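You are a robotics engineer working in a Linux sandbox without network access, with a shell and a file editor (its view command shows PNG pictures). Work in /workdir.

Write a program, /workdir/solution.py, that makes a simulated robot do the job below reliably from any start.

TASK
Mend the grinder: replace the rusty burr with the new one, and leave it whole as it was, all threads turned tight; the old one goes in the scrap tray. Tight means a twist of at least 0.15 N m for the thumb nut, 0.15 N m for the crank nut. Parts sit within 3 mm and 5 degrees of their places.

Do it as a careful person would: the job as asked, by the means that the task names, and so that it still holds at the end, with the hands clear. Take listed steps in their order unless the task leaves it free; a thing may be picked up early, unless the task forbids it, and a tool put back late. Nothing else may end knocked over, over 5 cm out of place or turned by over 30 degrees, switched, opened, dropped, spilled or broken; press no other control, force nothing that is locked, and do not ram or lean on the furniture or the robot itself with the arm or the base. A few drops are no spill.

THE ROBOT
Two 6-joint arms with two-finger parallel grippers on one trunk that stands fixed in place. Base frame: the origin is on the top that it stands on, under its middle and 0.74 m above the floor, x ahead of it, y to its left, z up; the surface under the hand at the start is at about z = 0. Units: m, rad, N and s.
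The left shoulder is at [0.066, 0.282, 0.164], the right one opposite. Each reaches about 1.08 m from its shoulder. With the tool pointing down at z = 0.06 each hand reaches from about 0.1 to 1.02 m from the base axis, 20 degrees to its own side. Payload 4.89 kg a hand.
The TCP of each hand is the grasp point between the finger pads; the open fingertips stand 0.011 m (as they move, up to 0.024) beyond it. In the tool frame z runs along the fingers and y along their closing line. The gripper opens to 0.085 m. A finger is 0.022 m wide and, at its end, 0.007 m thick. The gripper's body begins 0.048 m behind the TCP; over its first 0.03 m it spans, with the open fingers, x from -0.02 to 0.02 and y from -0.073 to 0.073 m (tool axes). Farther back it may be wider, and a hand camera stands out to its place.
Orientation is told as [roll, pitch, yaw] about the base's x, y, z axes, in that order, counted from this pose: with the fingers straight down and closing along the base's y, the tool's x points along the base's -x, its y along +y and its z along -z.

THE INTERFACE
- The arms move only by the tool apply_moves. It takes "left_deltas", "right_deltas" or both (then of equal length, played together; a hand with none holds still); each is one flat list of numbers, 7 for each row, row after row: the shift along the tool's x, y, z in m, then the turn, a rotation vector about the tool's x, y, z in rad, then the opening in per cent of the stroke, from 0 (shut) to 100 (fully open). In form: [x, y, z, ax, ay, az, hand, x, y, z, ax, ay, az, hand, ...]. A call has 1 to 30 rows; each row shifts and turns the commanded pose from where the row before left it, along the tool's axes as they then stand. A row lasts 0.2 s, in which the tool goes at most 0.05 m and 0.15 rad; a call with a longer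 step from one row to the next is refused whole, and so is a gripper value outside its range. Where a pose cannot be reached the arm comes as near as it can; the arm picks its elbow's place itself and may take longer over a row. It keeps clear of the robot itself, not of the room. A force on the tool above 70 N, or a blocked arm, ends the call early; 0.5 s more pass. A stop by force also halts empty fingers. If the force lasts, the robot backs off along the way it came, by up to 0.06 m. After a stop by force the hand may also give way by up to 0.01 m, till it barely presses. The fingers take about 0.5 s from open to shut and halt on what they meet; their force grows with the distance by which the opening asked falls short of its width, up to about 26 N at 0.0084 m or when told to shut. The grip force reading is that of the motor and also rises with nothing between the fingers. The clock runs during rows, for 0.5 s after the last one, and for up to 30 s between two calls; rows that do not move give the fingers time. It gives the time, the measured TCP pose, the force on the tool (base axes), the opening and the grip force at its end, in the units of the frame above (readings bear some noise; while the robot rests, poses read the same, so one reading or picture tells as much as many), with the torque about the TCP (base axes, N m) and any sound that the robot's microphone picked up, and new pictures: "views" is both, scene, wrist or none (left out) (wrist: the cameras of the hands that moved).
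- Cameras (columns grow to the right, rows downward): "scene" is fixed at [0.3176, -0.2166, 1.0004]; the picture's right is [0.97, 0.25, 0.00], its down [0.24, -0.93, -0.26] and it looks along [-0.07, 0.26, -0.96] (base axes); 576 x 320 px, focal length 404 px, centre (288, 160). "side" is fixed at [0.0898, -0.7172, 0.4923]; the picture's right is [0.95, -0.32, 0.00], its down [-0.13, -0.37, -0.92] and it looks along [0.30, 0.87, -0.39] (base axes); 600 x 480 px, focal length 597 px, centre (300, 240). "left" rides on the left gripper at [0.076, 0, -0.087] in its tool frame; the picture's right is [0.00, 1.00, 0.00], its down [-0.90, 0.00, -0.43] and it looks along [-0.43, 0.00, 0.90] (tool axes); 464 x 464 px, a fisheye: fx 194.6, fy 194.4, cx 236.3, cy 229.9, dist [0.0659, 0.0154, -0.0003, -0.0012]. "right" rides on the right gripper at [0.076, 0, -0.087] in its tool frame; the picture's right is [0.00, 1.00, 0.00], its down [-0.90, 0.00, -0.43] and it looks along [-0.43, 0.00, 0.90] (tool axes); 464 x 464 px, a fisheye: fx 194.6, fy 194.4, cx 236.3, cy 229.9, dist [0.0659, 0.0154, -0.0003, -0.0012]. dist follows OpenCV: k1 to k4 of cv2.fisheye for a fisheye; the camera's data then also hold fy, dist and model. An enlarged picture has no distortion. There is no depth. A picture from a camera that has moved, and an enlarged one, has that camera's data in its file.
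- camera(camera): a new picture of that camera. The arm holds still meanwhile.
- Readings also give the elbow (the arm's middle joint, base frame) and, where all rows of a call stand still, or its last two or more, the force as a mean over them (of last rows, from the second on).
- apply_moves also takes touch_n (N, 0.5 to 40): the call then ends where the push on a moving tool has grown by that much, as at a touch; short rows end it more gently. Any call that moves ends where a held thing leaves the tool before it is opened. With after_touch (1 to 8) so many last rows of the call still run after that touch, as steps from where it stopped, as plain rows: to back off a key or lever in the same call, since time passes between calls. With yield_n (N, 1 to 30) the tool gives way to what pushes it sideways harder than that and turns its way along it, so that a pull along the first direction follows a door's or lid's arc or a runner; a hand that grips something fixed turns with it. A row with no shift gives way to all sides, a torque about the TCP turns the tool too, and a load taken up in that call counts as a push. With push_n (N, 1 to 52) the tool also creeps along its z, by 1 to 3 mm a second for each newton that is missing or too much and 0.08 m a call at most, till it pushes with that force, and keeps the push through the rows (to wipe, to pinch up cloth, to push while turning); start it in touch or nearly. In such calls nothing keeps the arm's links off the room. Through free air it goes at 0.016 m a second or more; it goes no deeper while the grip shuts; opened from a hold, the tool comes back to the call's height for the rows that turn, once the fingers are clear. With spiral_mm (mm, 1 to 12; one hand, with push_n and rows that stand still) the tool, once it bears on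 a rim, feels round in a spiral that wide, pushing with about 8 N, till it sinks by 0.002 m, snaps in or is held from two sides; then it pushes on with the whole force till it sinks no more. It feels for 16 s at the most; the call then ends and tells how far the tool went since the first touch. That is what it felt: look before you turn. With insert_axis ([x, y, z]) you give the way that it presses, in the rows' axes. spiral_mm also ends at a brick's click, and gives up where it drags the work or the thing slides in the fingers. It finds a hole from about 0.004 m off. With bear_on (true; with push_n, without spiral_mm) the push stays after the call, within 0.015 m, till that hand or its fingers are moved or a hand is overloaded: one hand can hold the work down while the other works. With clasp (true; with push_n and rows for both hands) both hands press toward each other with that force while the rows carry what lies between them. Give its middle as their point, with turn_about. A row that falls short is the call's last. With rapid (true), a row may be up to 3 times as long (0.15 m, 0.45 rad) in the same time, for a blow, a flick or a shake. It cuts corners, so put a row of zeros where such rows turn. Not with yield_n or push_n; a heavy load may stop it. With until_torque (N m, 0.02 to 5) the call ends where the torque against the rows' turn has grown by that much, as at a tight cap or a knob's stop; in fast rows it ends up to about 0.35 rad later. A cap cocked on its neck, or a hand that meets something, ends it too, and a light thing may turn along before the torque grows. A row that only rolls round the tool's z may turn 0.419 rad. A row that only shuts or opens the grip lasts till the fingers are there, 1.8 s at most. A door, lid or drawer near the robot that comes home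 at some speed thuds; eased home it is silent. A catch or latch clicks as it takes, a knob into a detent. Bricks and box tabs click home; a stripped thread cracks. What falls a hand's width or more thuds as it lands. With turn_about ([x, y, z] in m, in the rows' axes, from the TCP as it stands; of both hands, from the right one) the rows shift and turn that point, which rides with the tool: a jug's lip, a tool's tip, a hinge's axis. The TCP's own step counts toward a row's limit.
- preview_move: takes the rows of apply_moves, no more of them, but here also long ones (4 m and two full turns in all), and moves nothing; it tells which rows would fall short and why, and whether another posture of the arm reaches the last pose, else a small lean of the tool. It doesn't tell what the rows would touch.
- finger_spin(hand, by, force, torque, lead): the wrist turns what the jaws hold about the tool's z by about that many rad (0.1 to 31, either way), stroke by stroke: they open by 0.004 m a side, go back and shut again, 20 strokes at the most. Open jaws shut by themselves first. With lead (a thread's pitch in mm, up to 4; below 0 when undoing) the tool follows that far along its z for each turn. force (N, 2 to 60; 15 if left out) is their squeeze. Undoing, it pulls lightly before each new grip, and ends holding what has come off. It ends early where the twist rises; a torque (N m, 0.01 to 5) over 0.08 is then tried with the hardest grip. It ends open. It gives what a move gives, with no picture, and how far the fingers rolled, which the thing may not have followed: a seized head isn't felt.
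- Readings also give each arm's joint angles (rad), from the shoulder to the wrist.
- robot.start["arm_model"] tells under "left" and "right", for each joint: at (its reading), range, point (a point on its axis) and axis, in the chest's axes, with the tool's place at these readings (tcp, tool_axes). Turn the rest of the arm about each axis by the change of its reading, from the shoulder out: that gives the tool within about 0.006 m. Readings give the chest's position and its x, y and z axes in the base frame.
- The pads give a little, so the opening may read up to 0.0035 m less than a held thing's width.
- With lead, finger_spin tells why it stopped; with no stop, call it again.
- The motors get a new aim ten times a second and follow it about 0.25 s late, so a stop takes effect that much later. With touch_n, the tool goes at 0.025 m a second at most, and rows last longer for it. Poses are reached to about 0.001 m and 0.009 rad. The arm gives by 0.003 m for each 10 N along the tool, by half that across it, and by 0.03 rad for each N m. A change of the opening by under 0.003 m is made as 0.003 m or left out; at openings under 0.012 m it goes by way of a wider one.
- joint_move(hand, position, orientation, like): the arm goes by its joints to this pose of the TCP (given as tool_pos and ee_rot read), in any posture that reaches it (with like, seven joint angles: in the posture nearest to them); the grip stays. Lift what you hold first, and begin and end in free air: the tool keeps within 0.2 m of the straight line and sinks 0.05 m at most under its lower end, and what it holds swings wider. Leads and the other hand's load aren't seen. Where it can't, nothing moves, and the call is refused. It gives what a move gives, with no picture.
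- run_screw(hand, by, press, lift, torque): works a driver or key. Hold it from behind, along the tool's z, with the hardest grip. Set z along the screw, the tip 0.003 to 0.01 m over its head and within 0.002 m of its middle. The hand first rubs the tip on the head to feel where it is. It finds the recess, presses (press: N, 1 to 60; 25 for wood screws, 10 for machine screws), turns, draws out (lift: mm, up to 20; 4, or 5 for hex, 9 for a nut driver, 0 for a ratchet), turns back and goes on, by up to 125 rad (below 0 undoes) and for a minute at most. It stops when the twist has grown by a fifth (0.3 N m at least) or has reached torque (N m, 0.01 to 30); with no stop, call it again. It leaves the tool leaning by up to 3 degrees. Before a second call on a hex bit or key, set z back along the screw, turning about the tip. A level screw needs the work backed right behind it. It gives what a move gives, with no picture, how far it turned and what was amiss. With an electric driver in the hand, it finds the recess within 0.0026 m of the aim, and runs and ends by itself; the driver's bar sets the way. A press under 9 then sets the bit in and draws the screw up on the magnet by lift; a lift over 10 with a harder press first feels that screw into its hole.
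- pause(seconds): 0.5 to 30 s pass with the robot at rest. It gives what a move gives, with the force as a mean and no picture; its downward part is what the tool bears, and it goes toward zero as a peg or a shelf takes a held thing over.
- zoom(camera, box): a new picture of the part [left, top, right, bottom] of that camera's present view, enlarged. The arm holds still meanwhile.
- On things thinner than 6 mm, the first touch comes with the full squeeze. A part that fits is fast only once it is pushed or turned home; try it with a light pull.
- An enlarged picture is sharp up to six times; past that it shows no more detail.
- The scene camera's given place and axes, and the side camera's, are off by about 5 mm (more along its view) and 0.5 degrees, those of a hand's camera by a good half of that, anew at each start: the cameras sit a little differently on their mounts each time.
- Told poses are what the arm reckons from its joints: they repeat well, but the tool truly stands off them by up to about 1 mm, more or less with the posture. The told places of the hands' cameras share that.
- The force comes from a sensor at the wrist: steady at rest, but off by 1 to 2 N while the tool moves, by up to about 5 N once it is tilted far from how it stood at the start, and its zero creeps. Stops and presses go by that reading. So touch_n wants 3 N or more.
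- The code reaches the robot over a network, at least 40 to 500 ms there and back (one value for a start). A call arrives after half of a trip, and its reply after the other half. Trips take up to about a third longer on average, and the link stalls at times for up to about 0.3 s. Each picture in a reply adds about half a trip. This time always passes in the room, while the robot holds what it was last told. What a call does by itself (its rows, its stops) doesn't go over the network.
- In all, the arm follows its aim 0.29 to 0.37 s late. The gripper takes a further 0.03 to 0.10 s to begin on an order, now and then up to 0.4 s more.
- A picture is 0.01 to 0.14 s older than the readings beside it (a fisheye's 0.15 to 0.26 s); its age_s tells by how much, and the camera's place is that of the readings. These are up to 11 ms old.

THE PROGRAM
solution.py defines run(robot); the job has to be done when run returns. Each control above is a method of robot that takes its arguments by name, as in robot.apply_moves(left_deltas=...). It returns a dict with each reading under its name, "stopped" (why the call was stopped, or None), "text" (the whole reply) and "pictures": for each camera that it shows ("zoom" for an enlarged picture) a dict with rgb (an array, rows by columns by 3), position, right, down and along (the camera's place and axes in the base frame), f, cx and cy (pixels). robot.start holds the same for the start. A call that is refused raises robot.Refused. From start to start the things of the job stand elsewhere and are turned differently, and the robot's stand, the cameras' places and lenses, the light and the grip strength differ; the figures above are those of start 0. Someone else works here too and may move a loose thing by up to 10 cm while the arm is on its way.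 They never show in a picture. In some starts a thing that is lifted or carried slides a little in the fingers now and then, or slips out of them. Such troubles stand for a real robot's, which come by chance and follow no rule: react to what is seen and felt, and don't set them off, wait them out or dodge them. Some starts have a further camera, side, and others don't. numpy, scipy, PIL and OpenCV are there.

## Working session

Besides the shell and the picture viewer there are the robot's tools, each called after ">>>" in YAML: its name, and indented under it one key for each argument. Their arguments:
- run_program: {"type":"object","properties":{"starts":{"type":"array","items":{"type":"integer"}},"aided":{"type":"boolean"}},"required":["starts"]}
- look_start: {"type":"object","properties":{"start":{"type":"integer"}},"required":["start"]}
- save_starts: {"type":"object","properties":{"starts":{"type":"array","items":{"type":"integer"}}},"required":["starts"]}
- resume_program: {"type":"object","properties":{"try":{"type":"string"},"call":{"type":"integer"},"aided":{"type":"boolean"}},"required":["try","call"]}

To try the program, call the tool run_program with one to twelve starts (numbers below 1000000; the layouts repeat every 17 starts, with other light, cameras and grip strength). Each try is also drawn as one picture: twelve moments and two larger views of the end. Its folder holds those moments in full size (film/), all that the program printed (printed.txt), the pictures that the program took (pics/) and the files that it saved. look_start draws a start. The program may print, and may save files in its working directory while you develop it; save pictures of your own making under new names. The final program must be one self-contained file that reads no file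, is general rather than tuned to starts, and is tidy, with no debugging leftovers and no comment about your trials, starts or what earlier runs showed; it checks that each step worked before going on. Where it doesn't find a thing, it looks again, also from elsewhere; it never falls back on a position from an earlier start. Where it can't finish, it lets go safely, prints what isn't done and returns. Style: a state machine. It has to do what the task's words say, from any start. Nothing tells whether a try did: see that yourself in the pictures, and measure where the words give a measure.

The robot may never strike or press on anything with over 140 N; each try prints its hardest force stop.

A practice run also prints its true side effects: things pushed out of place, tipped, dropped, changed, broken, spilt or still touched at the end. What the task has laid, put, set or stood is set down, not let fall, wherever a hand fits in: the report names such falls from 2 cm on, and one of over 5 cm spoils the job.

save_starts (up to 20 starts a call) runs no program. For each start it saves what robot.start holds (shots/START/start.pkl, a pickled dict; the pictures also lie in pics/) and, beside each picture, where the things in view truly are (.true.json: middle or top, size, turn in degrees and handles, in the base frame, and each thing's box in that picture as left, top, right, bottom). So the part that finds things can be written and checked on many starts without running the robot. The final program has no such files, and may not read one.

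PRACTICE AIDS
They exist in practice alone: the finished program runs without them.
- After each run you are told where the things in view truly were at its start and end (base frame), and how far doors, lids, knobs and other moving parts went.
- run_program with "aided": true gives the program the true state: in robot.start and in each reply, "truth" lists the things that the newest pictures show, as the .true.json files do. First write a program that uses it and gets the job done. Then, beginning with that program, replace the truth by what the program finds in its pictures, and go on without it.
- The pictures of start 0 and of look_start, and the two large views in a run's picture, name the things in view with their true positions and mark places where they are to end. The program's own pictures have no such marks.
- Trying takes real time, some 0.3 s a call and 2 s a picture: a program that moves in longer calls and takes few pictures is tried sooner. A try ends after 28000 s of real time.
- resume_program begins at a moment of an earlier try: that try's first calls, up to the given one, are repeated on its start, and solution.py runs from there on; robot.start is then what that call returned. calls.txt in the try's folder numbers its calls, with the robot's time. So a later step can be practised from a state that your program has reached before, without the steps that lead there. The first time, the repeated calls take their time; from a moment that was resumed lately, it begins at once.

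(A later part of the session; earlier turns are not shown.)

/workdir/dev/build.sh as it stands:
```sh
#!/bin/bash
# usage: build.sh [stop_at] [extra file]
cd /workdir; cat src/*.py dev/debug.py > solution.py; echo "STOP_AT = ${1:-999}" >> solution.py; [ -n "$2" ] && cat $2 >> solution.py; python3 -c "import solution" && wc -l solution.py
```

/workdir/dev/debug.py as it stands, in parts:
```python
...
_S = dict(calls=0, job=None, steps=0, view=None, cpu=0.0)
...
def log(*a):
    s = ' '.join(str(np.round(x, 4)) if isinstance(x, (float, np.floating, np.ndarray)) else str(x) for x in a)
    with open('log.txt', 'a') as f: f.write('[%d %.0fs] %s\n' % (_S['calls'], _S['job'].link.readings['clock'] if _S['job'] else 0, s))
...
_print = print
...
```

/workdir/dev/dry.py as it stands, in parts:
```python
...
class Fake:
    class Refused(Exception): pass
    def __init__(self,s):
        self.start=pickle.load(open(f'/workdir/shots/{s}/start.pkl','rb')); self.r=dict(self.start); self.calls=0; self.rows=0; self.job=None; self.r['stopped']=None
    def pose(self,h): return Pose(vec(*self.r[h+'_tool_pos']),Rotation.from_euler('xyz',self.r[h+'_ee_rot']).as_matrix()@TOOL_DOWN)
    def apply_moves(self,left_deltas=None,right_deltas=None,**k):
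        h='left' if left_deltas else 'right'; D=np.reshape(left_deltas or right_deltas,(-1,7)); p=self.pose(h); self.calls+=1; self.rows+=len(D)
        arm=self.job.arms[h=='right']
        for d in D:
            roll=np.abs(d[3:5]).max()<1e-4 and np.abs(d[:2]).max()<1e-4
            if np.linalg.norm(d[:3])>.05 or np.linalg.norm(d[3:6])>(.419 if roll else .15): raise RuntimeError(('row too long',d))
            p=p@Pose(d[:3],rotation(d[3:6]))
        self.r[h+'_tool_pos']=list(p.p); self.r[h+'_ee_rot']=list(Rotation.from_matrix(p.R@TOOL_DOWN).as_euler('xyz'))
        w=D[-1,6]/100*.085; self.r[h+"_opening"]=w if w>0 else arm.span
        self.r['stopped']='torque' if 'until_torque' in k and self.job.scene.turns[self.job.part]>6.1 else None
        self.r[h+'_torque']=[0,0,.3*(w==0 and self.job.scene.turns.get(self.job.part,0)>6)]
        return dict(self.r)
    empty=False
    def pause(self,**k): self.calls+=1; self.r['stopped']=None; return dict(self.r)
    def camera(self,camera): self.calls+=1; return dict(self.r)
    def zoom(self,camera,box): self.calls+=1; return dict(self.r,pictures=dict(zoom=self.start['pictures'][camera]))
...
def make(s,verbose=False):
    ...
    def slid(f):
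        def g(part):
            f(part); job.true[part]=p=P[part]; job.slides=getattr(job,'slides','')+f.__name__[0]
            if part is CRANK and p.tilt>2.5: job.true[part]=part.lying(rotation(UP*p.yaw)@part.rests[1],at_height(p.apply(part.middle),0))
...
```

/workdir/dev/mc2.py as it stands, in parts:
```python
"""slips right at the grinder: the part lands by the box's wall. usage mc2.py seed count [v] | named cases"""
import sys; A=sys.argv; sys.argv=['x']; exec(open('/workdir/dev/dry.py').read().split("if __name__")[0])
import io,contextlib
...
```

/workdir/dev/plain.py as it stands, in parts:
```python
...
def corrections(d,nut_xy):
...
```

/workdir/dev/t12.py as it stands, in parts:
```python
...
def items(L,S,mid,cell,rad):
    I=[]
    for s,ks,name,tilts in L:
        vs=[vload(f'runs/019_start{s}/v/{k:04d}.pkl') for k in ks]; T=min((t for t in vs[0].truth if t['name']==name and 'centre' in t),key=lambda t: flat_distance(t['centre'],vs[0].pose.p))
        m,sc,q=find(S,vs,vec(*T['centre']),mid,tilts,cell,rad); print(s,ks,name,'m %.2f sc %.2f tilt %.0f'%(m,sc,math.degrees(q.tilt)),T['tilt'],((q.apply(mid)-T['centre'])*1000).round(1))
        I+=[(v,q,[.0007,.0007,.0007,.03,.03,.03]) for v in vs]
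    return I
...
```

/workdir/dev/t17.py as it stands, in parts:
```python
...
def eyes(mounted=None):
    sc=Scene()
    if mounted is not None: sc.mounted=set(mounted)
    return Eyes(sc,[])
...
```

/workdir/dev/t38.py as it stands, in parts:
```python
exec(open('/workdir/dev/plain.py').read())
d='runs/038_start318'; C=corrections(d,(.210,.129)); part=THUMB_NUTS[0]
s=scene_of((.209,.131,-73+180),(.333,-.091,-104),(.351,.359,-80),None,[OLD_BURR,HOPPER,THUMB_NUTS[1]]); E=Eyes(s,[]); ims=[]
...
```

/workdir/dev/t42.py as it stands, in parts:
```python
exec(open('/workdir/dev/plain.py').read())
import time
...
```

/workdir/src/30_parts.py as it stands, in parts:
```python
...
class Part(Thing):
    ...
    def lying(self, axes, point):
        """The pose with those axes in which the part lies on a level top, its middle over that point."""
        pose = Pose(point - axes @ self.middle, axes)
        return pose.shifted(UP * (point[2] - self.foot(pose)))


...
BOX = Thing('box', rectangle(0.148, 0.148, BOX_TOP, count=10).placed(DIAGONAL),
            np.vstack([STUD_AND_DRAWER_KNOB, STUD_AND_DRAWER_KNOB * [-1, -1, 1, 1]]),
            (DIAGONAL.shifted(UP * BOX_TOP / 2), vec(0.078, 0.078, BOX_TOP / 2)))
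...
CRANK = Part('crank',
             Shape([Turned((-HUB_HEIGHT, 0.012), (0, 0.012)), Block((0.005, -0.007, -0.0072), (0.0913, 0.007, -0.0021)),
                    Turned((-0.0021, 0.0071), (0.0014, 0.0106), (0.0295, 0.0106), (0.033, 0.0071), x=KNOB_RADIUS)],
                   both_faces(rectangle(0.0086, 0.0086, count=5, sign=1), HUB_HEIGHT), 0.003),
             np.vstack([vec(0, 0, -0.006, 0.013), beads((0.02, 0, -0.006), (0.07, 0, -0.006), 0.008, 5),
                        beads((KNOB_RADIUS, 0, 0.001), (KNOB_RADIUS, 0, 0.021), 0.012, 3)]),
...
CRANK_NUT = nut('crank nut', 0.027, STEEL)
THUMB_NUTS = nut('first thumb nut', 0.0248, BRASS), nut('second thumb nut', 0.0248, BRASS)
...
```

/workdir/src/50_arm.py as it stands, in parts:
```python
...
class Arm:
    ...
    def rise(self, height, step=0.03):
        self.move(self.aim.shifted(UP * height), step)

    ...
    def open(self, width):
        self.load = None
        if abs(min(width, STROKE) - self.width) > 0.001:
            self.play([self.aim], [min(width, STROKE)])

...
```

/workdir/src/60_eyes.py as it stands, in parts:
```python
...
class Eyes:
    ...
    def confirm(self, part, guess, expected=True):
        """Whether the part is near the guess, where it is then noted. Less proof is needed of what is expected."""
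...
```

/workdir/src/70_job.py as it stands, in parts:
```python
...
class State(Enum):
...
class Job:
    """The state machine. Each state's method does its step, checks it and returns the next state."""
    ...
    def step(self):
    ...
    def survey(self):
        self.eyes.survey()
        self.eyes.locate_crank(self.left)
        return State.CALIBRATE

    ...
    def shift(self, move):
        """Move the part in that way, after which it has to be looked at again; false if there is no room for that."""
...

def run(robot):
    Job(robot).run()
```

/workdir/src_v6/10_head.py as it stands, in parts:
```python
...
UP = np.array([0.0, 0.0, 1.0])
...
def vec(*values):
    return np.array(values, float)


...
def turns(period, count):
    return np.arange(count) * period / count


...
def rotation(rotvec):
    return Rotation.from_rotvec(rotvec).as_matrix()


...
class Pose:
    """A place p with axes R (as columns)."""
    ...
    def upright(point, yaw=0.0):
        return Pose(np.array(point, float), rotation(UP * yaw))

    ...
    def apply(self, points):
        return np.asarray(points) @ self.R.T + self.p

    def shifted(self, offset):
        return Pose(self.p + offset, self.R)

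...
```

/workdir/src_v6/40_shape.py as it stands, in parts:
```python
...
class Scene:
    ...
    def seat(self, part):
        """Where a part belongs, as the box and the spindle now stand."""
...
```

```bash
cd /workdir && python3 - <<'EOF'
d=open('dev/dry.py').read()
d=d.replace("            f(part); job.true[part]=p=P[part]","            rb.dragging=f.__name__=='drag'\n            try: f(part)\n            finally: rb.dragging=False\n            job.true[part]=p=P[part]").replace("        self.r[h+'_torque']","        if self.dragging and k.get('touch_n')==4.0: self.r['stopped']='touch'\n        self.r[h+'_torque']").replace("    empty=False","    dragging=False")
open('dev/dry.py','w').write(d)
exec(open('/workdir/dev/plain.py').read())
C=corrections('runs/038_start318',(.210,.129))
open('dev/x_res318.py','w').write('_C=%r\n'%{k:(c.p.tolist(),c.R.tolist()) for k,c in C.items()}+'''
def run(robot):
    job=_S['job']=Job(robot); s=job.scene; P=job.poses
    try:
        for a in job.arms: a.correction=Pose(*map(np.array,_C[a.side]))
        job.left.open(.04); job.left.rise(.1)
        s.mounted.difference_update({CRANK,CRANK_NUT,*THUMB_NUTS}); job.eyes.survey()
        nut_,other=sorted(THUMB_NUTS,key=lambda n:s.seat(n).p[0]); s.mounted.add(other); P[other]=s.seat(other); s.turns[nut_]=s.turns[CRANK_NUT]=0.0
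        P[CRANK_NUT]=Pose.upright(vec(.351,.2,.014)); P[CRANK]=CRANK.lying(rotation(UP*math.radians(-106))@CRANK.rests[0],vec(.379,.099,0)); P[NEW_BURR]=NEW_BURR.lying(np.eye(3),vec(.381,.359,.01))
        job.crank_turn=math.radians(-118)-P[BOX].yaw; P[nut_]=s.seat(nut_).shifted(UP*.05); job.part=nut_; job.state=State.RECOVER
        while job.state not in (State.DONE,State.UNDO_THUMB_NUT) and len(job.troubles)<4: job.step()
        _print('recovered',job.state,_S['calls'])
        for part in (CRANK_NUT,CRANK):
            job.part=part; job.eyes.confirm(part,P[part]); log('drag',job.shift(job.hands.drag),job.lost[part].apply(part.middle)); job.state=State.PLAN; job.step(); job.step()
    except Exception as e:
        log(traceback.format_exc()); _print('FAIL', job.state, repr(e)[:200], 'calls', _S['calls'])
''')
EOF
sed -n 340,356p runs/038_start318/calls.txt | tr '\n' ';'; dev/build.sh 999 dev/x_res318.py; (OMP_NUM_THREADS=1 nohup python3 dev/mc2.py 100 60 > tmp/mc2.txt 2>&1 &)
```

```text
340 671.7 s zoom;341 675.6 s apply_moves;342 676.8 s pause;343 677.0 s zoom;344 679.2 s apply_moves;345 680.4 s pause;346 680.5 s zoom;347 687.8 s apply_moves;348 689.1 s apply_moves;349 692.6 s apply_moves;350 693.9 s pause;351 694.0 s zoom;352 697.8 s apply_moves;353 699.0 s pause;354 699.2 s zoom;355 701.4 s apply_moves;356 702.5 s pause;2611 solution.py
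```

```bash
cd /workdir && sed -n 305,340p runs/038_start318/calls.txt | tr '\n' ';'
```

```text
305 599.0 s apply_moves;306 600.4 s apply_moves;307 602.9 s apply_moves;308 604.2 s apply_moves;309 607.4 s apply_moves;310 608.7 s apply_moves;311 611.2 s apply_moves;312 612.4 s pause;313 612.6 s zoom;314 617.0 s apply_moves;315 618.2 s pause;316 618.4 s zoom;317 620.6 s apply_moves;318 621.9 s pause;319 622.1 s zoom;320 626.7 s apply_moves;321 627.9 s pause;322 628.0 s zoom;323 641.1 s apply_moves;324 644.2 s apply_moves;325 645.4 s pause;326 645.8 s zoom;327 647.9 s apply_moves;328 649.1 s pause;329 649.3 s zoom;330 653.2 s apply_moves;331 654.4 s pause;332 654.6 s zoom;333 656.8 s apply_moves;334 658.0 s pause;335 658.2 s zoom;336 665.5 s apply_moves;337 666.8 s apply_moves;338 670.3 s apply_moves;339 671.5 s pause;340 671.7 s zoom;
```

>>> resume_program:
  try: "038_start318"
  call: 312
  aided: true

```text
start 318: the program crashed; ended at 612 s after 0 calls; force stops 0; side effects: none; picture: runs/039_start318/film.png
truly, at the start (base frame, m): grinder box middle [0.211, 0.129, 0.053], turned -73.0 degrees; grounds box middle [0.187, 0.122, 0.035], turned -73.0 degrees; grinder spindle middle [0.21, 0.129, 0.137], turned -118.0 degrees; burr middle [0.381, 0.359, 0.025], turned -91.0 degrees; grinder hopper middle [0.211, 0.129, 0.133], turned -28.0 degrees; grinder crank middle [0.19, 0.091, 0.207], turned -118.0 degrees; thumb nut middle [0.138, 0.168, 0.101], turned -73.0 degrees; thumb nut middle [0.283, 0.091, 0.101], turned -73.0 degrees; crank nut middle [0.21, 0.129, 0.205], turned -118.0 degrees; rusty burr middle [0.211, 0.129, 0.107], turned -118.0 degrees; grinder scrap top [0.333, -0.091, 0.004], turned -104.0 degrees; grinder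 leaflet middle [0.624, 0.127, 0.133], turned -96.0 degrees
truly, at the end (base frame, m): grinder box middle [0.209, 0.131, 0.053], turned -73.0 degrees; grounds box middle [0.186, 0.123, 0.035], turned -73.0 degrees; grinder spindle middle [0.209, 0.131, 0.137], turned -52.0 degrees; burr middle [0.381, 0.359, 0.025], turned -91.0 degrees; grinder hopper middle [0.209, 0.131, 0.133], turned -28.0 degrees; grinder crank middle [0.379, 0.099, 0.02], turned -106.0 degrees; thumb nut middle [0.114, 0.124, 0.01], turned -117.0 degrees; thumb nut middle [0.282, 0.092, 0.101], turned -73.0 degrees; crank nut middle [0.351, 0.2, 0.007], turned 17.0 degrees; rusty burr middle [0.209, 0.131, 0.107], turned -52.0 degrees; grinder scrap top [0.333, -0.091, 0.004], turned -104.0 degrees; scrap tray middle [0.333, -0.091, 0.013], turned -104.0 degrees; spares board middle [0.351, 0.359, 0.013], turned -80.0 degrees; grinder leaflet middle [0.624, 0.127, 0.133], turned -96.0 degrees
Traceback (most recent call last):
  File "solution.py", line 2598, in run
    job=_S['job']=Job(robot); s=job.scene; P=job.poses
                  ~~~^^^^^^^
  File "solution.py", line 2144, in __init__
    self.arms = self.left, self.right = [Arm(self.link, self.scene, side) for side in ('left', 'right')]
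                                         ~~~^^^^^^^^^^^^^^^^^^^^^^^^^^^^^
  File "solution.py", line 829, in __init__
    self.lens = View(link.readings['pictures'][side])
                     ~~~~~~~~~~~~~~~~~~~~~~~~~^^^^^^
KeyError: 'left'
```

```bash
cd /workdir; python3 - <<'EOF'
d=open('dev/x_res318.py').read()
d=d.replace("def run(robot):\n","def run(robot):\n    pics={h:robot.camera(camera=h)['pictures'][h] for h in ('left','right')}; robot.start=dict(robot.start,**robot.pause(seconds=.5)); robot.start['pictures']=pics\n")
open('dev/x_res318.py','w').write(d)
EOF
dev/build.sh 999 dev/x_res318.py; cut -c1-170 tmp/mc2.txt; pgrep -f mc2.py
```

```text
2612 solution.py
100 L13 OK  usty burr 0 at [ 0.292 -0.035  0.015] tilt 106 SS  tr 1 8s  
101 L5 OK  new burr 0 at [0.319 0.227 0.015] tilt 106 SS  tr 1 9s  
102 L7 OK  crank 1 at [ 0.368 -0.07   0.012] tilt 91 SS  tr 1 8s  
103 L9 OK  thumb nut 0 at [0.282 0.12  0.007] tilt 0   tr 1 6s  
104 L11 OK  usty burr 0 at [ 0.152 -0.069  0.015] tilt 0   tr 1 7s  
105 L4 BAD thumb nut 1 at [0.08  0.047 0.01 ] tilt 39 SMSMSMSM  tr 4 21s  ['MAKE_ROOM: there is no way to take up the second thumb nut']
106 L9 OK  new burr 0 at [0.293 0.162 0.015] tilt 180 SS  tr 1 8s  
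107 L1 OK  thumb nut 1 at [0.253 0.153 0.012] tilt 90 SSMSMS p tr 1 9s  
108 L0 OK  usty burr 0 at [0.151 0.001 0.015] tilt 0 S  tr 2 6s  ['SCRAP_OLD_BURR: there is no way to grip the rusty burr']
109 L9 OK  thumb nut 0 at [0.281 0.077 0.01 ] tilt 39 SMS  tr 1 8s  
110 L10 OK  new burr 0 at [0.214 0.028 0.015] tilt 180 SS  tr 1 13s  
111 L8 BAD crank 1 at [0.085 0.053 0.021] tilt 3 SMSMSM  tr 4 28s  ['PUT_ON: there is no way to grip the crank', 'MAKE_ROOM: there is no way to take up the crank']
112 L3 OK  crank nut 1 at [ 0.282 -0.109  0.01 ] tilt 39 SMS p tr 1 12s  
113 L4 OK  crank nut 1 at [0.249 0.155 0.007] tilt 0 S  tr 2 9s  ['START_CRANK_NUT: there is no way to grip the crank nut']
114 L2 OK  thumb nut 1 at [0.449 0.144 0.007] tilt 0 S  tr 2 7s  ['FIT_THUMB_NUT: there is no way to grip the second thumb nut']
115 L10 OK  thumb nut 0 at [0.29  0.129 0.007] tilt 180 SMSMSS p tr 1 19s  
116 L4 OK  crank 1 at [0.32  0.022 0.038] tilt 160 SMSMS p tr 1 10s  
117 L2 OK  new burr 0 at [0.45  0.147 0.015] tilt 180 SS  tr 1 10s  
118 L6 OK  new burr 0 at [0.467 0.015 0.015] tilt 180 SS  tr 1 10s  
119 L7 OK  new burr 0 at [ 0.288 -0.06   0.015] tilt 106 SS  tr 1 11s  
120 L5 OK  usty burr 0 at [0.489 0.187 0.015] tilt 0 S  tr 2 9s  ['SCRAP_OLD_BURR: there is no way to grip the rusty burr']
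121 L4 OK  thumb nut 0 at [0.083 0.142 0.012] tilt 90 SMSS p tr 1 13s  
122 L14 OK  usty burr 0 at [0.254 0.124 0.015] tilt 0   tr 1 5s  
123 L0 BAD thumb nut 1 at [0.141 0.089 0.007] tilt 0 SMSMSM  tr 4 29s  ['FIT_THUMB_NUT: there is no way to grip the second thumb nut', 'MAKE_ROOM: there is no way to take
124 L14 OK  usty burr 0 at [ 0.22  -0.1    0.015] tilt 0   tr 1 5s  
125 L7 OK  usty burr 0 at [0.2   0.066 0.015] tilt 180 SMSMSMSS d tr 1 28s  
126 L5 OK  crank nut 0 at [0.472 0.187 0.01 ] tilt 39 SMSS p tr 1 12s  
127 L8 OK  crank nut 1 at [0.173 0.175 0.007] tilt 0 SMS p tr 3 15s  ['START_CRANK_NUT: there is no way to grip the crank nut']
128 L12 BAD thumb nut 1 at [0.151 0.204 0.012] tilt 90 SMSMSMSM  tr 4 32s  ['MAKE_ROOM: there is no way to take up the second thumb nut']
129 L9 OK  thumb nut 0 at [0.047 0.195 0.007] tilt 0 S  tr 2 10s  ['FIT_THUMB_NUT: there is no way to grip the second thumb nut']
130 L12 BAD thumb nut 0 at [0.135 0.218 0.007] tilt 0 SMSMSM  tr 4 31s  ['FIT_THUMB_NUT: there is no way to grip the second thumb nut', 'MAKE_ROOM: there is no way to tak
131 L7 OK  thumb nut 0 at [0.23  0.135 0.007] tilt 180 SMSMSS d tr 1 25s  
132 L14 OK  crank 0 at [ 0.191 -0.133  0.038] tilt 160 SMSSMS pp tr 2 13s  ['PUT_ON: the left arm finds no free way']
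133 L8 OK  new burr 0 at [0.093 0.049 0.015] tilt 180 SMSS d tr 1 17s  
134 L13 OK  new burr 0 at [0.262 0.018 0.015] tilt 106 SMSSMS  tr 1 12s  
135 L8 OK  thumb nut 1 at [0.325 0.095 0.012] tilt 90 SS  tr 1 7s  
136 L16 OK  crank 1 at [0.47  0.215 0.021] tilt 3 S  tr 2 7s  ['PUT_ON: there is no way to grip the crank']
137 L8 OK  usty burr 0 at [0.192 0.175 0.015] tilt 0 SMSMSM p tr 3 16s  ['SCRAP_OLD_BURR: the left arm finds no free way', 'SCRAP_OLD_BURR: there is no way to grip the ru
138 L10 OK  thumb nut 1 at [ 0.339 -0.075  0.01 ] tilt 39 S  tr 1 6s  
139 L7 OK  thumb nut 1 at [0.187 0.144 0.007] tilt 180 SSS  tr 1 12s  
140 L10 OK  thumb nut 1 at [0.311 0.138 0.007] tilt 180 SS  tr 1 10s  
141 L6 OK  thumb nut 1 at [0.319 0.19  0.01 ] tilt 39 SMSMS p tr 1 8s  
142 L0 OK  crank nut 1 at [ 0.149 -0.022  0.007] tilt 0   tr 1 6s  
143 L15 OK  thumb nut 1 at [0.228 0.168 0.01 ] tilt 39 S  tr 1 6s  
144 L5 OK  usty burr 0 at [0.479 0.186 0.015] tilt 0 SMSMSMSM p tr 2 16s  ['SCRAP_OLD_BURR: there is no way to grip the rusty burr']
145 L8 OK  thumb nut 0 at [ 0.301 -0.011  0.012] tilt 90 SS  tr 1 6s  
146 L14 OK  usty burr 0 at [0.084 0.113 0.015] tilt 106 SMSMSS p tr 1 16s  
147 L0 OK  new burr 0 at [ 0.257 -0.02   0.015] tilt 180 SS  tr 1 10s  
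148 L1 OK  thumb nut 0 at [0.161 0.059 0.007] tilt 180 SMSSS d tr 1 18s  
149 L5 OK  crank nut 1 at [0.407 0.274 0.014] tilt 90 SS  tr 1 9s  
150 L8 OK  crank nut 1 at [ 0.238 -0.065  0.01 ] tilt 39 SMS p tr 3 10s  ['STAND_UP: the left arm finds no free way', 'RECOVER: the left arm finds no free way']
151 L12 BAD thumb nut 1 at [0.163 0.213 0.012] tilt 90 SMSMSMSM  tr 4 29s  ['MAKE_ROOM: there is no way to take up the second thumb nut']
152 L11 OK  crank 0 at [0.335 0.099 0.012] tilt 91 SS  tr 1 8s  
153 L11 OK  new burr 0 at [0.102 0.028 0.015] tilt 106 SMSS d tr 1 15s  
154 L5 OK  thumb nut 1 at [0.527 0.146 0.007] tilt 180 SS  tr 1 8s  
155 L1 OK  thumb nut 1 at [ 0.24  -0.085  0.01 ] tilt 39 SMSMSMS dp tr 1 16s  
156 L16 OK  crank 0 at [0.488 0.208 0.021] tilt 3 S  tr 2 9s  ['PUT_ON: there is no way to grip the crank']
157 L0 OK  thumb nut 1 at [0.321 0.013 0.01 ] tilt 39 SMSMSMSMS p tr 1 10s  
158 L7 OK  new burr 0 at [ 0.322 -0.049  0.015] tilt 0   tr 1 5s  
159 L14 OK  usty burr 0 at [ 0.075 -0.055  0.015] tilt 180 SMSMSS dd tr 1 31s  
```

>>> resume_program:
  try: "038_start318"
  call: 312
  aided: true

```text
start 318: the program ran to its end; ended at 1167 s after 223 calls; force stops 0; side effects: none; picture: runs/040_start318/film.png
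truly, at the start (base frame, m): grinder box middle [0.211, 0.129, 0.053], turned -73.0 degrees; grounds box middle [0.187, 0.122, 0.035], turned -73.0 degrees; grinder spindle middle [0.21, 0.129, 0.137], turned -118.0 degrees; burr middle [0.381, 0.359, 0.025], turned -91.0 degrees; grinder hopper middle [0.211, 0.129, 0.133], turned -28.0 degrees; grinder crank middle [0.19, 0.091, 0.207], turned -118.0 degrees; thumb nut middle [0.138, 0.168, 0.101], turned -73.0 degrees; thumb nut middle [0.283, 0.091, 0.101], turned -73.0 degrees; crank nut middle [0.21, 0.129, 0.205], turned -118.0 degrees; rusty burr middle [0.211, 0.129, 0.107], turned -118.0 degrees; grinder scrap top [0.333, -0.091, 0.004], turned -104.0 degrees; grinder leaflet middle [0.624, 0.127, 0.133], turned -96.0 degrees
truly, at the end (base frame, m): grinder box middle [0.209, 0.131, 0.053], turned -73.0 degrees; grounds box middle [0.186, 0.123, 0.035], turned -73.0 degrees; grinder spindle middle [0.209, 0.131, 0.137], turned -52.0 degrees; burr middle [0.381, 0.359, 0.025], turned -91.0 degrees; grinder hopper middle [0.209, 0.131, 0.133], turned -28.0 degrees; grinder crank middle [0.416, 0.09, 0.012], turned -114.0 degrees; thumb nut middle [0.114, 0.124, 0.01], turned -117.0 degrees; thumb nut middle [0.282, 0.092, 0.101], turned -73.0 degrees; crank nut middle [0.394, 0.226, 0.007], turned 17.0 degrees; rusty burr middle [0.209, 0.131, 0.107], turned -52.0 degrees; grinder scrap top [0.333, -0.091, 0.004], turned -104.0 degrees; grinder leaflet middle [0.624, 0.127, 0.133], turned -96.0 degrees; scrap tray middle [0.333, -0.091, 0.013], turned -104.0 degrees; brown mailer middle [0.35, 0.15, -0.106], turned -90.0 degrees; spares board middle [0.351, 0.359, 0.013], turned -80.0 degrees
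truly, parts that move: brown mailer right outer wall turns from 90 (shut) to 0 (open) degrees: 0 at the start, 0 to 0 on the way, 0 at the end
recovered State.UNDO_THUMB_NUT 181
```

```bash
cd /workdir; cut -c1-175 runs/040_start318/log.txt | grep -v "cpu\|\] \[\]$"; grep "push_n" runs/040_start318/trace.txt | cut -c1-420
```

```text
[10 632s] scan spares board [0.349 0.357] 100; box [0.208 0.13 ] 150; scrap tray [ 0.334 -0.091] 75; leaflet [0.53  0.132] -6;
[10 632s] ===== 0 RECOVER first thumb nut
[15 644s] box m=0.76 [209.2 130.4   0.3] yaw 152.0 tilt 0.0 d=[0.7 0.9 0.3] | T [0.209, 0.131, 0.053] -73.0 0
[15 644s] ===== 1 SEARCH first thumb nut
[21 653s] resolve first thumb nut m=0.40 [137.1 170.2  95.9] yaw 13.0 tilt 6.0  | T [0.114, 0.124, 0.01] -117.0 39
[24 659s] suspects [0.1375 0.1705] ['[0.124 0.102 0.012] 0.57', '[0.116 0.171 0.012] 0.56', '[0.114 0.123 0.009] 0.53']
[31 679s] resolve first thumb nut m=0.32 [124.9 106.1  38.4] yaw 90.9 tilt 120.3  | T [0.114, 0.124, 0.01] -117.0 39
[37 688s] resolve first thumb nut m=0.33 [126.2 180.1  24.2] yaw 2.9 tilt 171.7  | T [0.114, 0.124, 0.01] -117.0 39
[40 696s] suspects [0.08 0.12] ['[0.136 0.123 0.013] 0.57', '[0.124 0.109 0.012] 0.56', '[0.133 0.106 0.012] 0.55']
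[43 706s] suspects [0.24 0.12] ['[0.236 0.101 0.1  ] 0.51', '[0.276 0.096 0.127] 0.49', '[0.275 0.098 0.13 ] 0.46']
[46 716s] suspects [0.08 0.28] ['[0.137 0.185 0.009] 0.49', '[0.126 0.19  0.012] 0.49', '[0.126 0.185 0.009] 0.47']
[49 721s] suspects [0.24 0.28] ['[0.244 0.235 0.099] 0.50', '[0.245 0.235 0.098] 0.47', '[0.238 0.213 0.017] 0.46']
[55 738s] resolve first thumb nut m=0.33 [125.  111.8  12.2] yaw -40.2 tilt 89.5  | T [0.114, 0.124, 0.01] -117.0 39
[61 747s] resolve first thumb nut m=0.37 [124.2 106.3  51.8] yaw 109.6 tilt 113.0  | T [0.114, 0.124, 0.01] -117.0 39
[67 758s] resolve first thumb nut m=0.33 [230.8 109.4 107. ] yaw -14.6 tilt 17.1  | T [0.282, 0.092, 0.101] -73.0 0
[73 770s] resolve first thumb nut m=0.33 [250.7 218.7   7. ] yaw 0.3 tilt 173.3  | T [0.282, 0.092, 0.101] -73.0 0
[79 780s] resolve first thumb nut m=0.77 [281.5  91.9 101.1] yaw -0.0 tilt 0.4  | T [0.282, 0.092, 0.101] -73.0 0
[94 819s] suspects [0.4  0.28] ['[0.351 0.202 0.02 ] 0.49']
[100 838s] suspects [ 0.4  -0.04] ['[ 0.318 -0.014  0.012] 0.42']
[112 869s] resolve first thumb nut m=0.53 [351.6 199.5   8.9] yaw -0.4 tilt 3.1  | T [0.282, 0.092, 0.101] -73.0 0
[118 879s] resolve first thumb nut m=0.37 [305.5 -26.1  12.4] yaw 159.9 tilt 89.3  | T [0.282, 0.092, 0.101] -73.0 0
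[147 968s] suspects [ 0.56 -0.04] ['[ 0.595 -0.005  0.012] 0.43']
[181 1052s] resolve first thumb nut m=0.32 [580.2  -5.1  46.9] yaw 93.8 tilt 82.6  | T [0.282, 0.092, 0.101] -73.0 0
[187 1064s] resolve crank nut m=0.70 [351.2 199.7   7.3] yaw 0.8 tilt 1.4 d=[ 0.2 -0.5  0.3] | T [0.351, 0.2, 0.007] 17.0 0
[191 1081s]    STOP/SOUND stopped in row 26 (left hand): the force on the tool changed by as muc []
[195 1092s] drag True [0.3936 0.2262 0.0072]
[195 1092s] ===== 2 SEARCH crank nut
[201 1098s] resolve crank nut m=0.74 [393.6 226.2   6.7] yaw 0.2 tilt 0.4  | T [0.394, 0.226, 0.007] 17.0 0
[207 1108s] resolve crank m=0.85 [378.8  98.8  20.6] yaw -105.9 tilt 2.4 d=[-0.1 -0.3 -0.8] | T [0.379, 0.099, 0.02] -106.0 3
[210 1148s]    STOP/SOUND stopped in row 19 (left hand): the force on the tool changed by as muc []
[214 1159s] drag True [0.4276 0.0876 0.0213]
[214 1159s] ===== 3 SEARCH crank
[220 1166s] resolve crank m=0.65 [417.4  88.2  13.1] yaw -114.2 tilt 88.4  | T [0.416, 0.09, 0.012] -114.0 91
192 apply_moves {'left_deltas': 20, 'push_n': 6} t=1085.5 l [0.3917, 0.2221, 0.0378] [0.094, 0.0, 0.002] F[-0.8, -1.3, 5.2] T[-0.01, 0.16, 0.01] w0.0 q0.246 | r [0.42, -0.3796, 0.3997] [0.002, 0.002, 0.0] F[0.4, -0.2, 0.7] T[0.03, 0.05, 0.02] w0.0744 q-0.269 []
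211 apply_moves {'left_deltas': 20, 'push_n': 6} t=1153.2 l [0.4149, 0.0449, 0.0477] [0.105, -0.002, 0.0] F[0.7, -0.3, 0.2] T[0.03, 0.09, 0.03] w0.0 q0.595 | r [0.42, -0.3795, 0.3997] [0.002, 0.002, 0.0] F[0.4, 0.3, 0.6] T[-0.04, 0.06, 0.02] w0.0744 q-0.269 []
```

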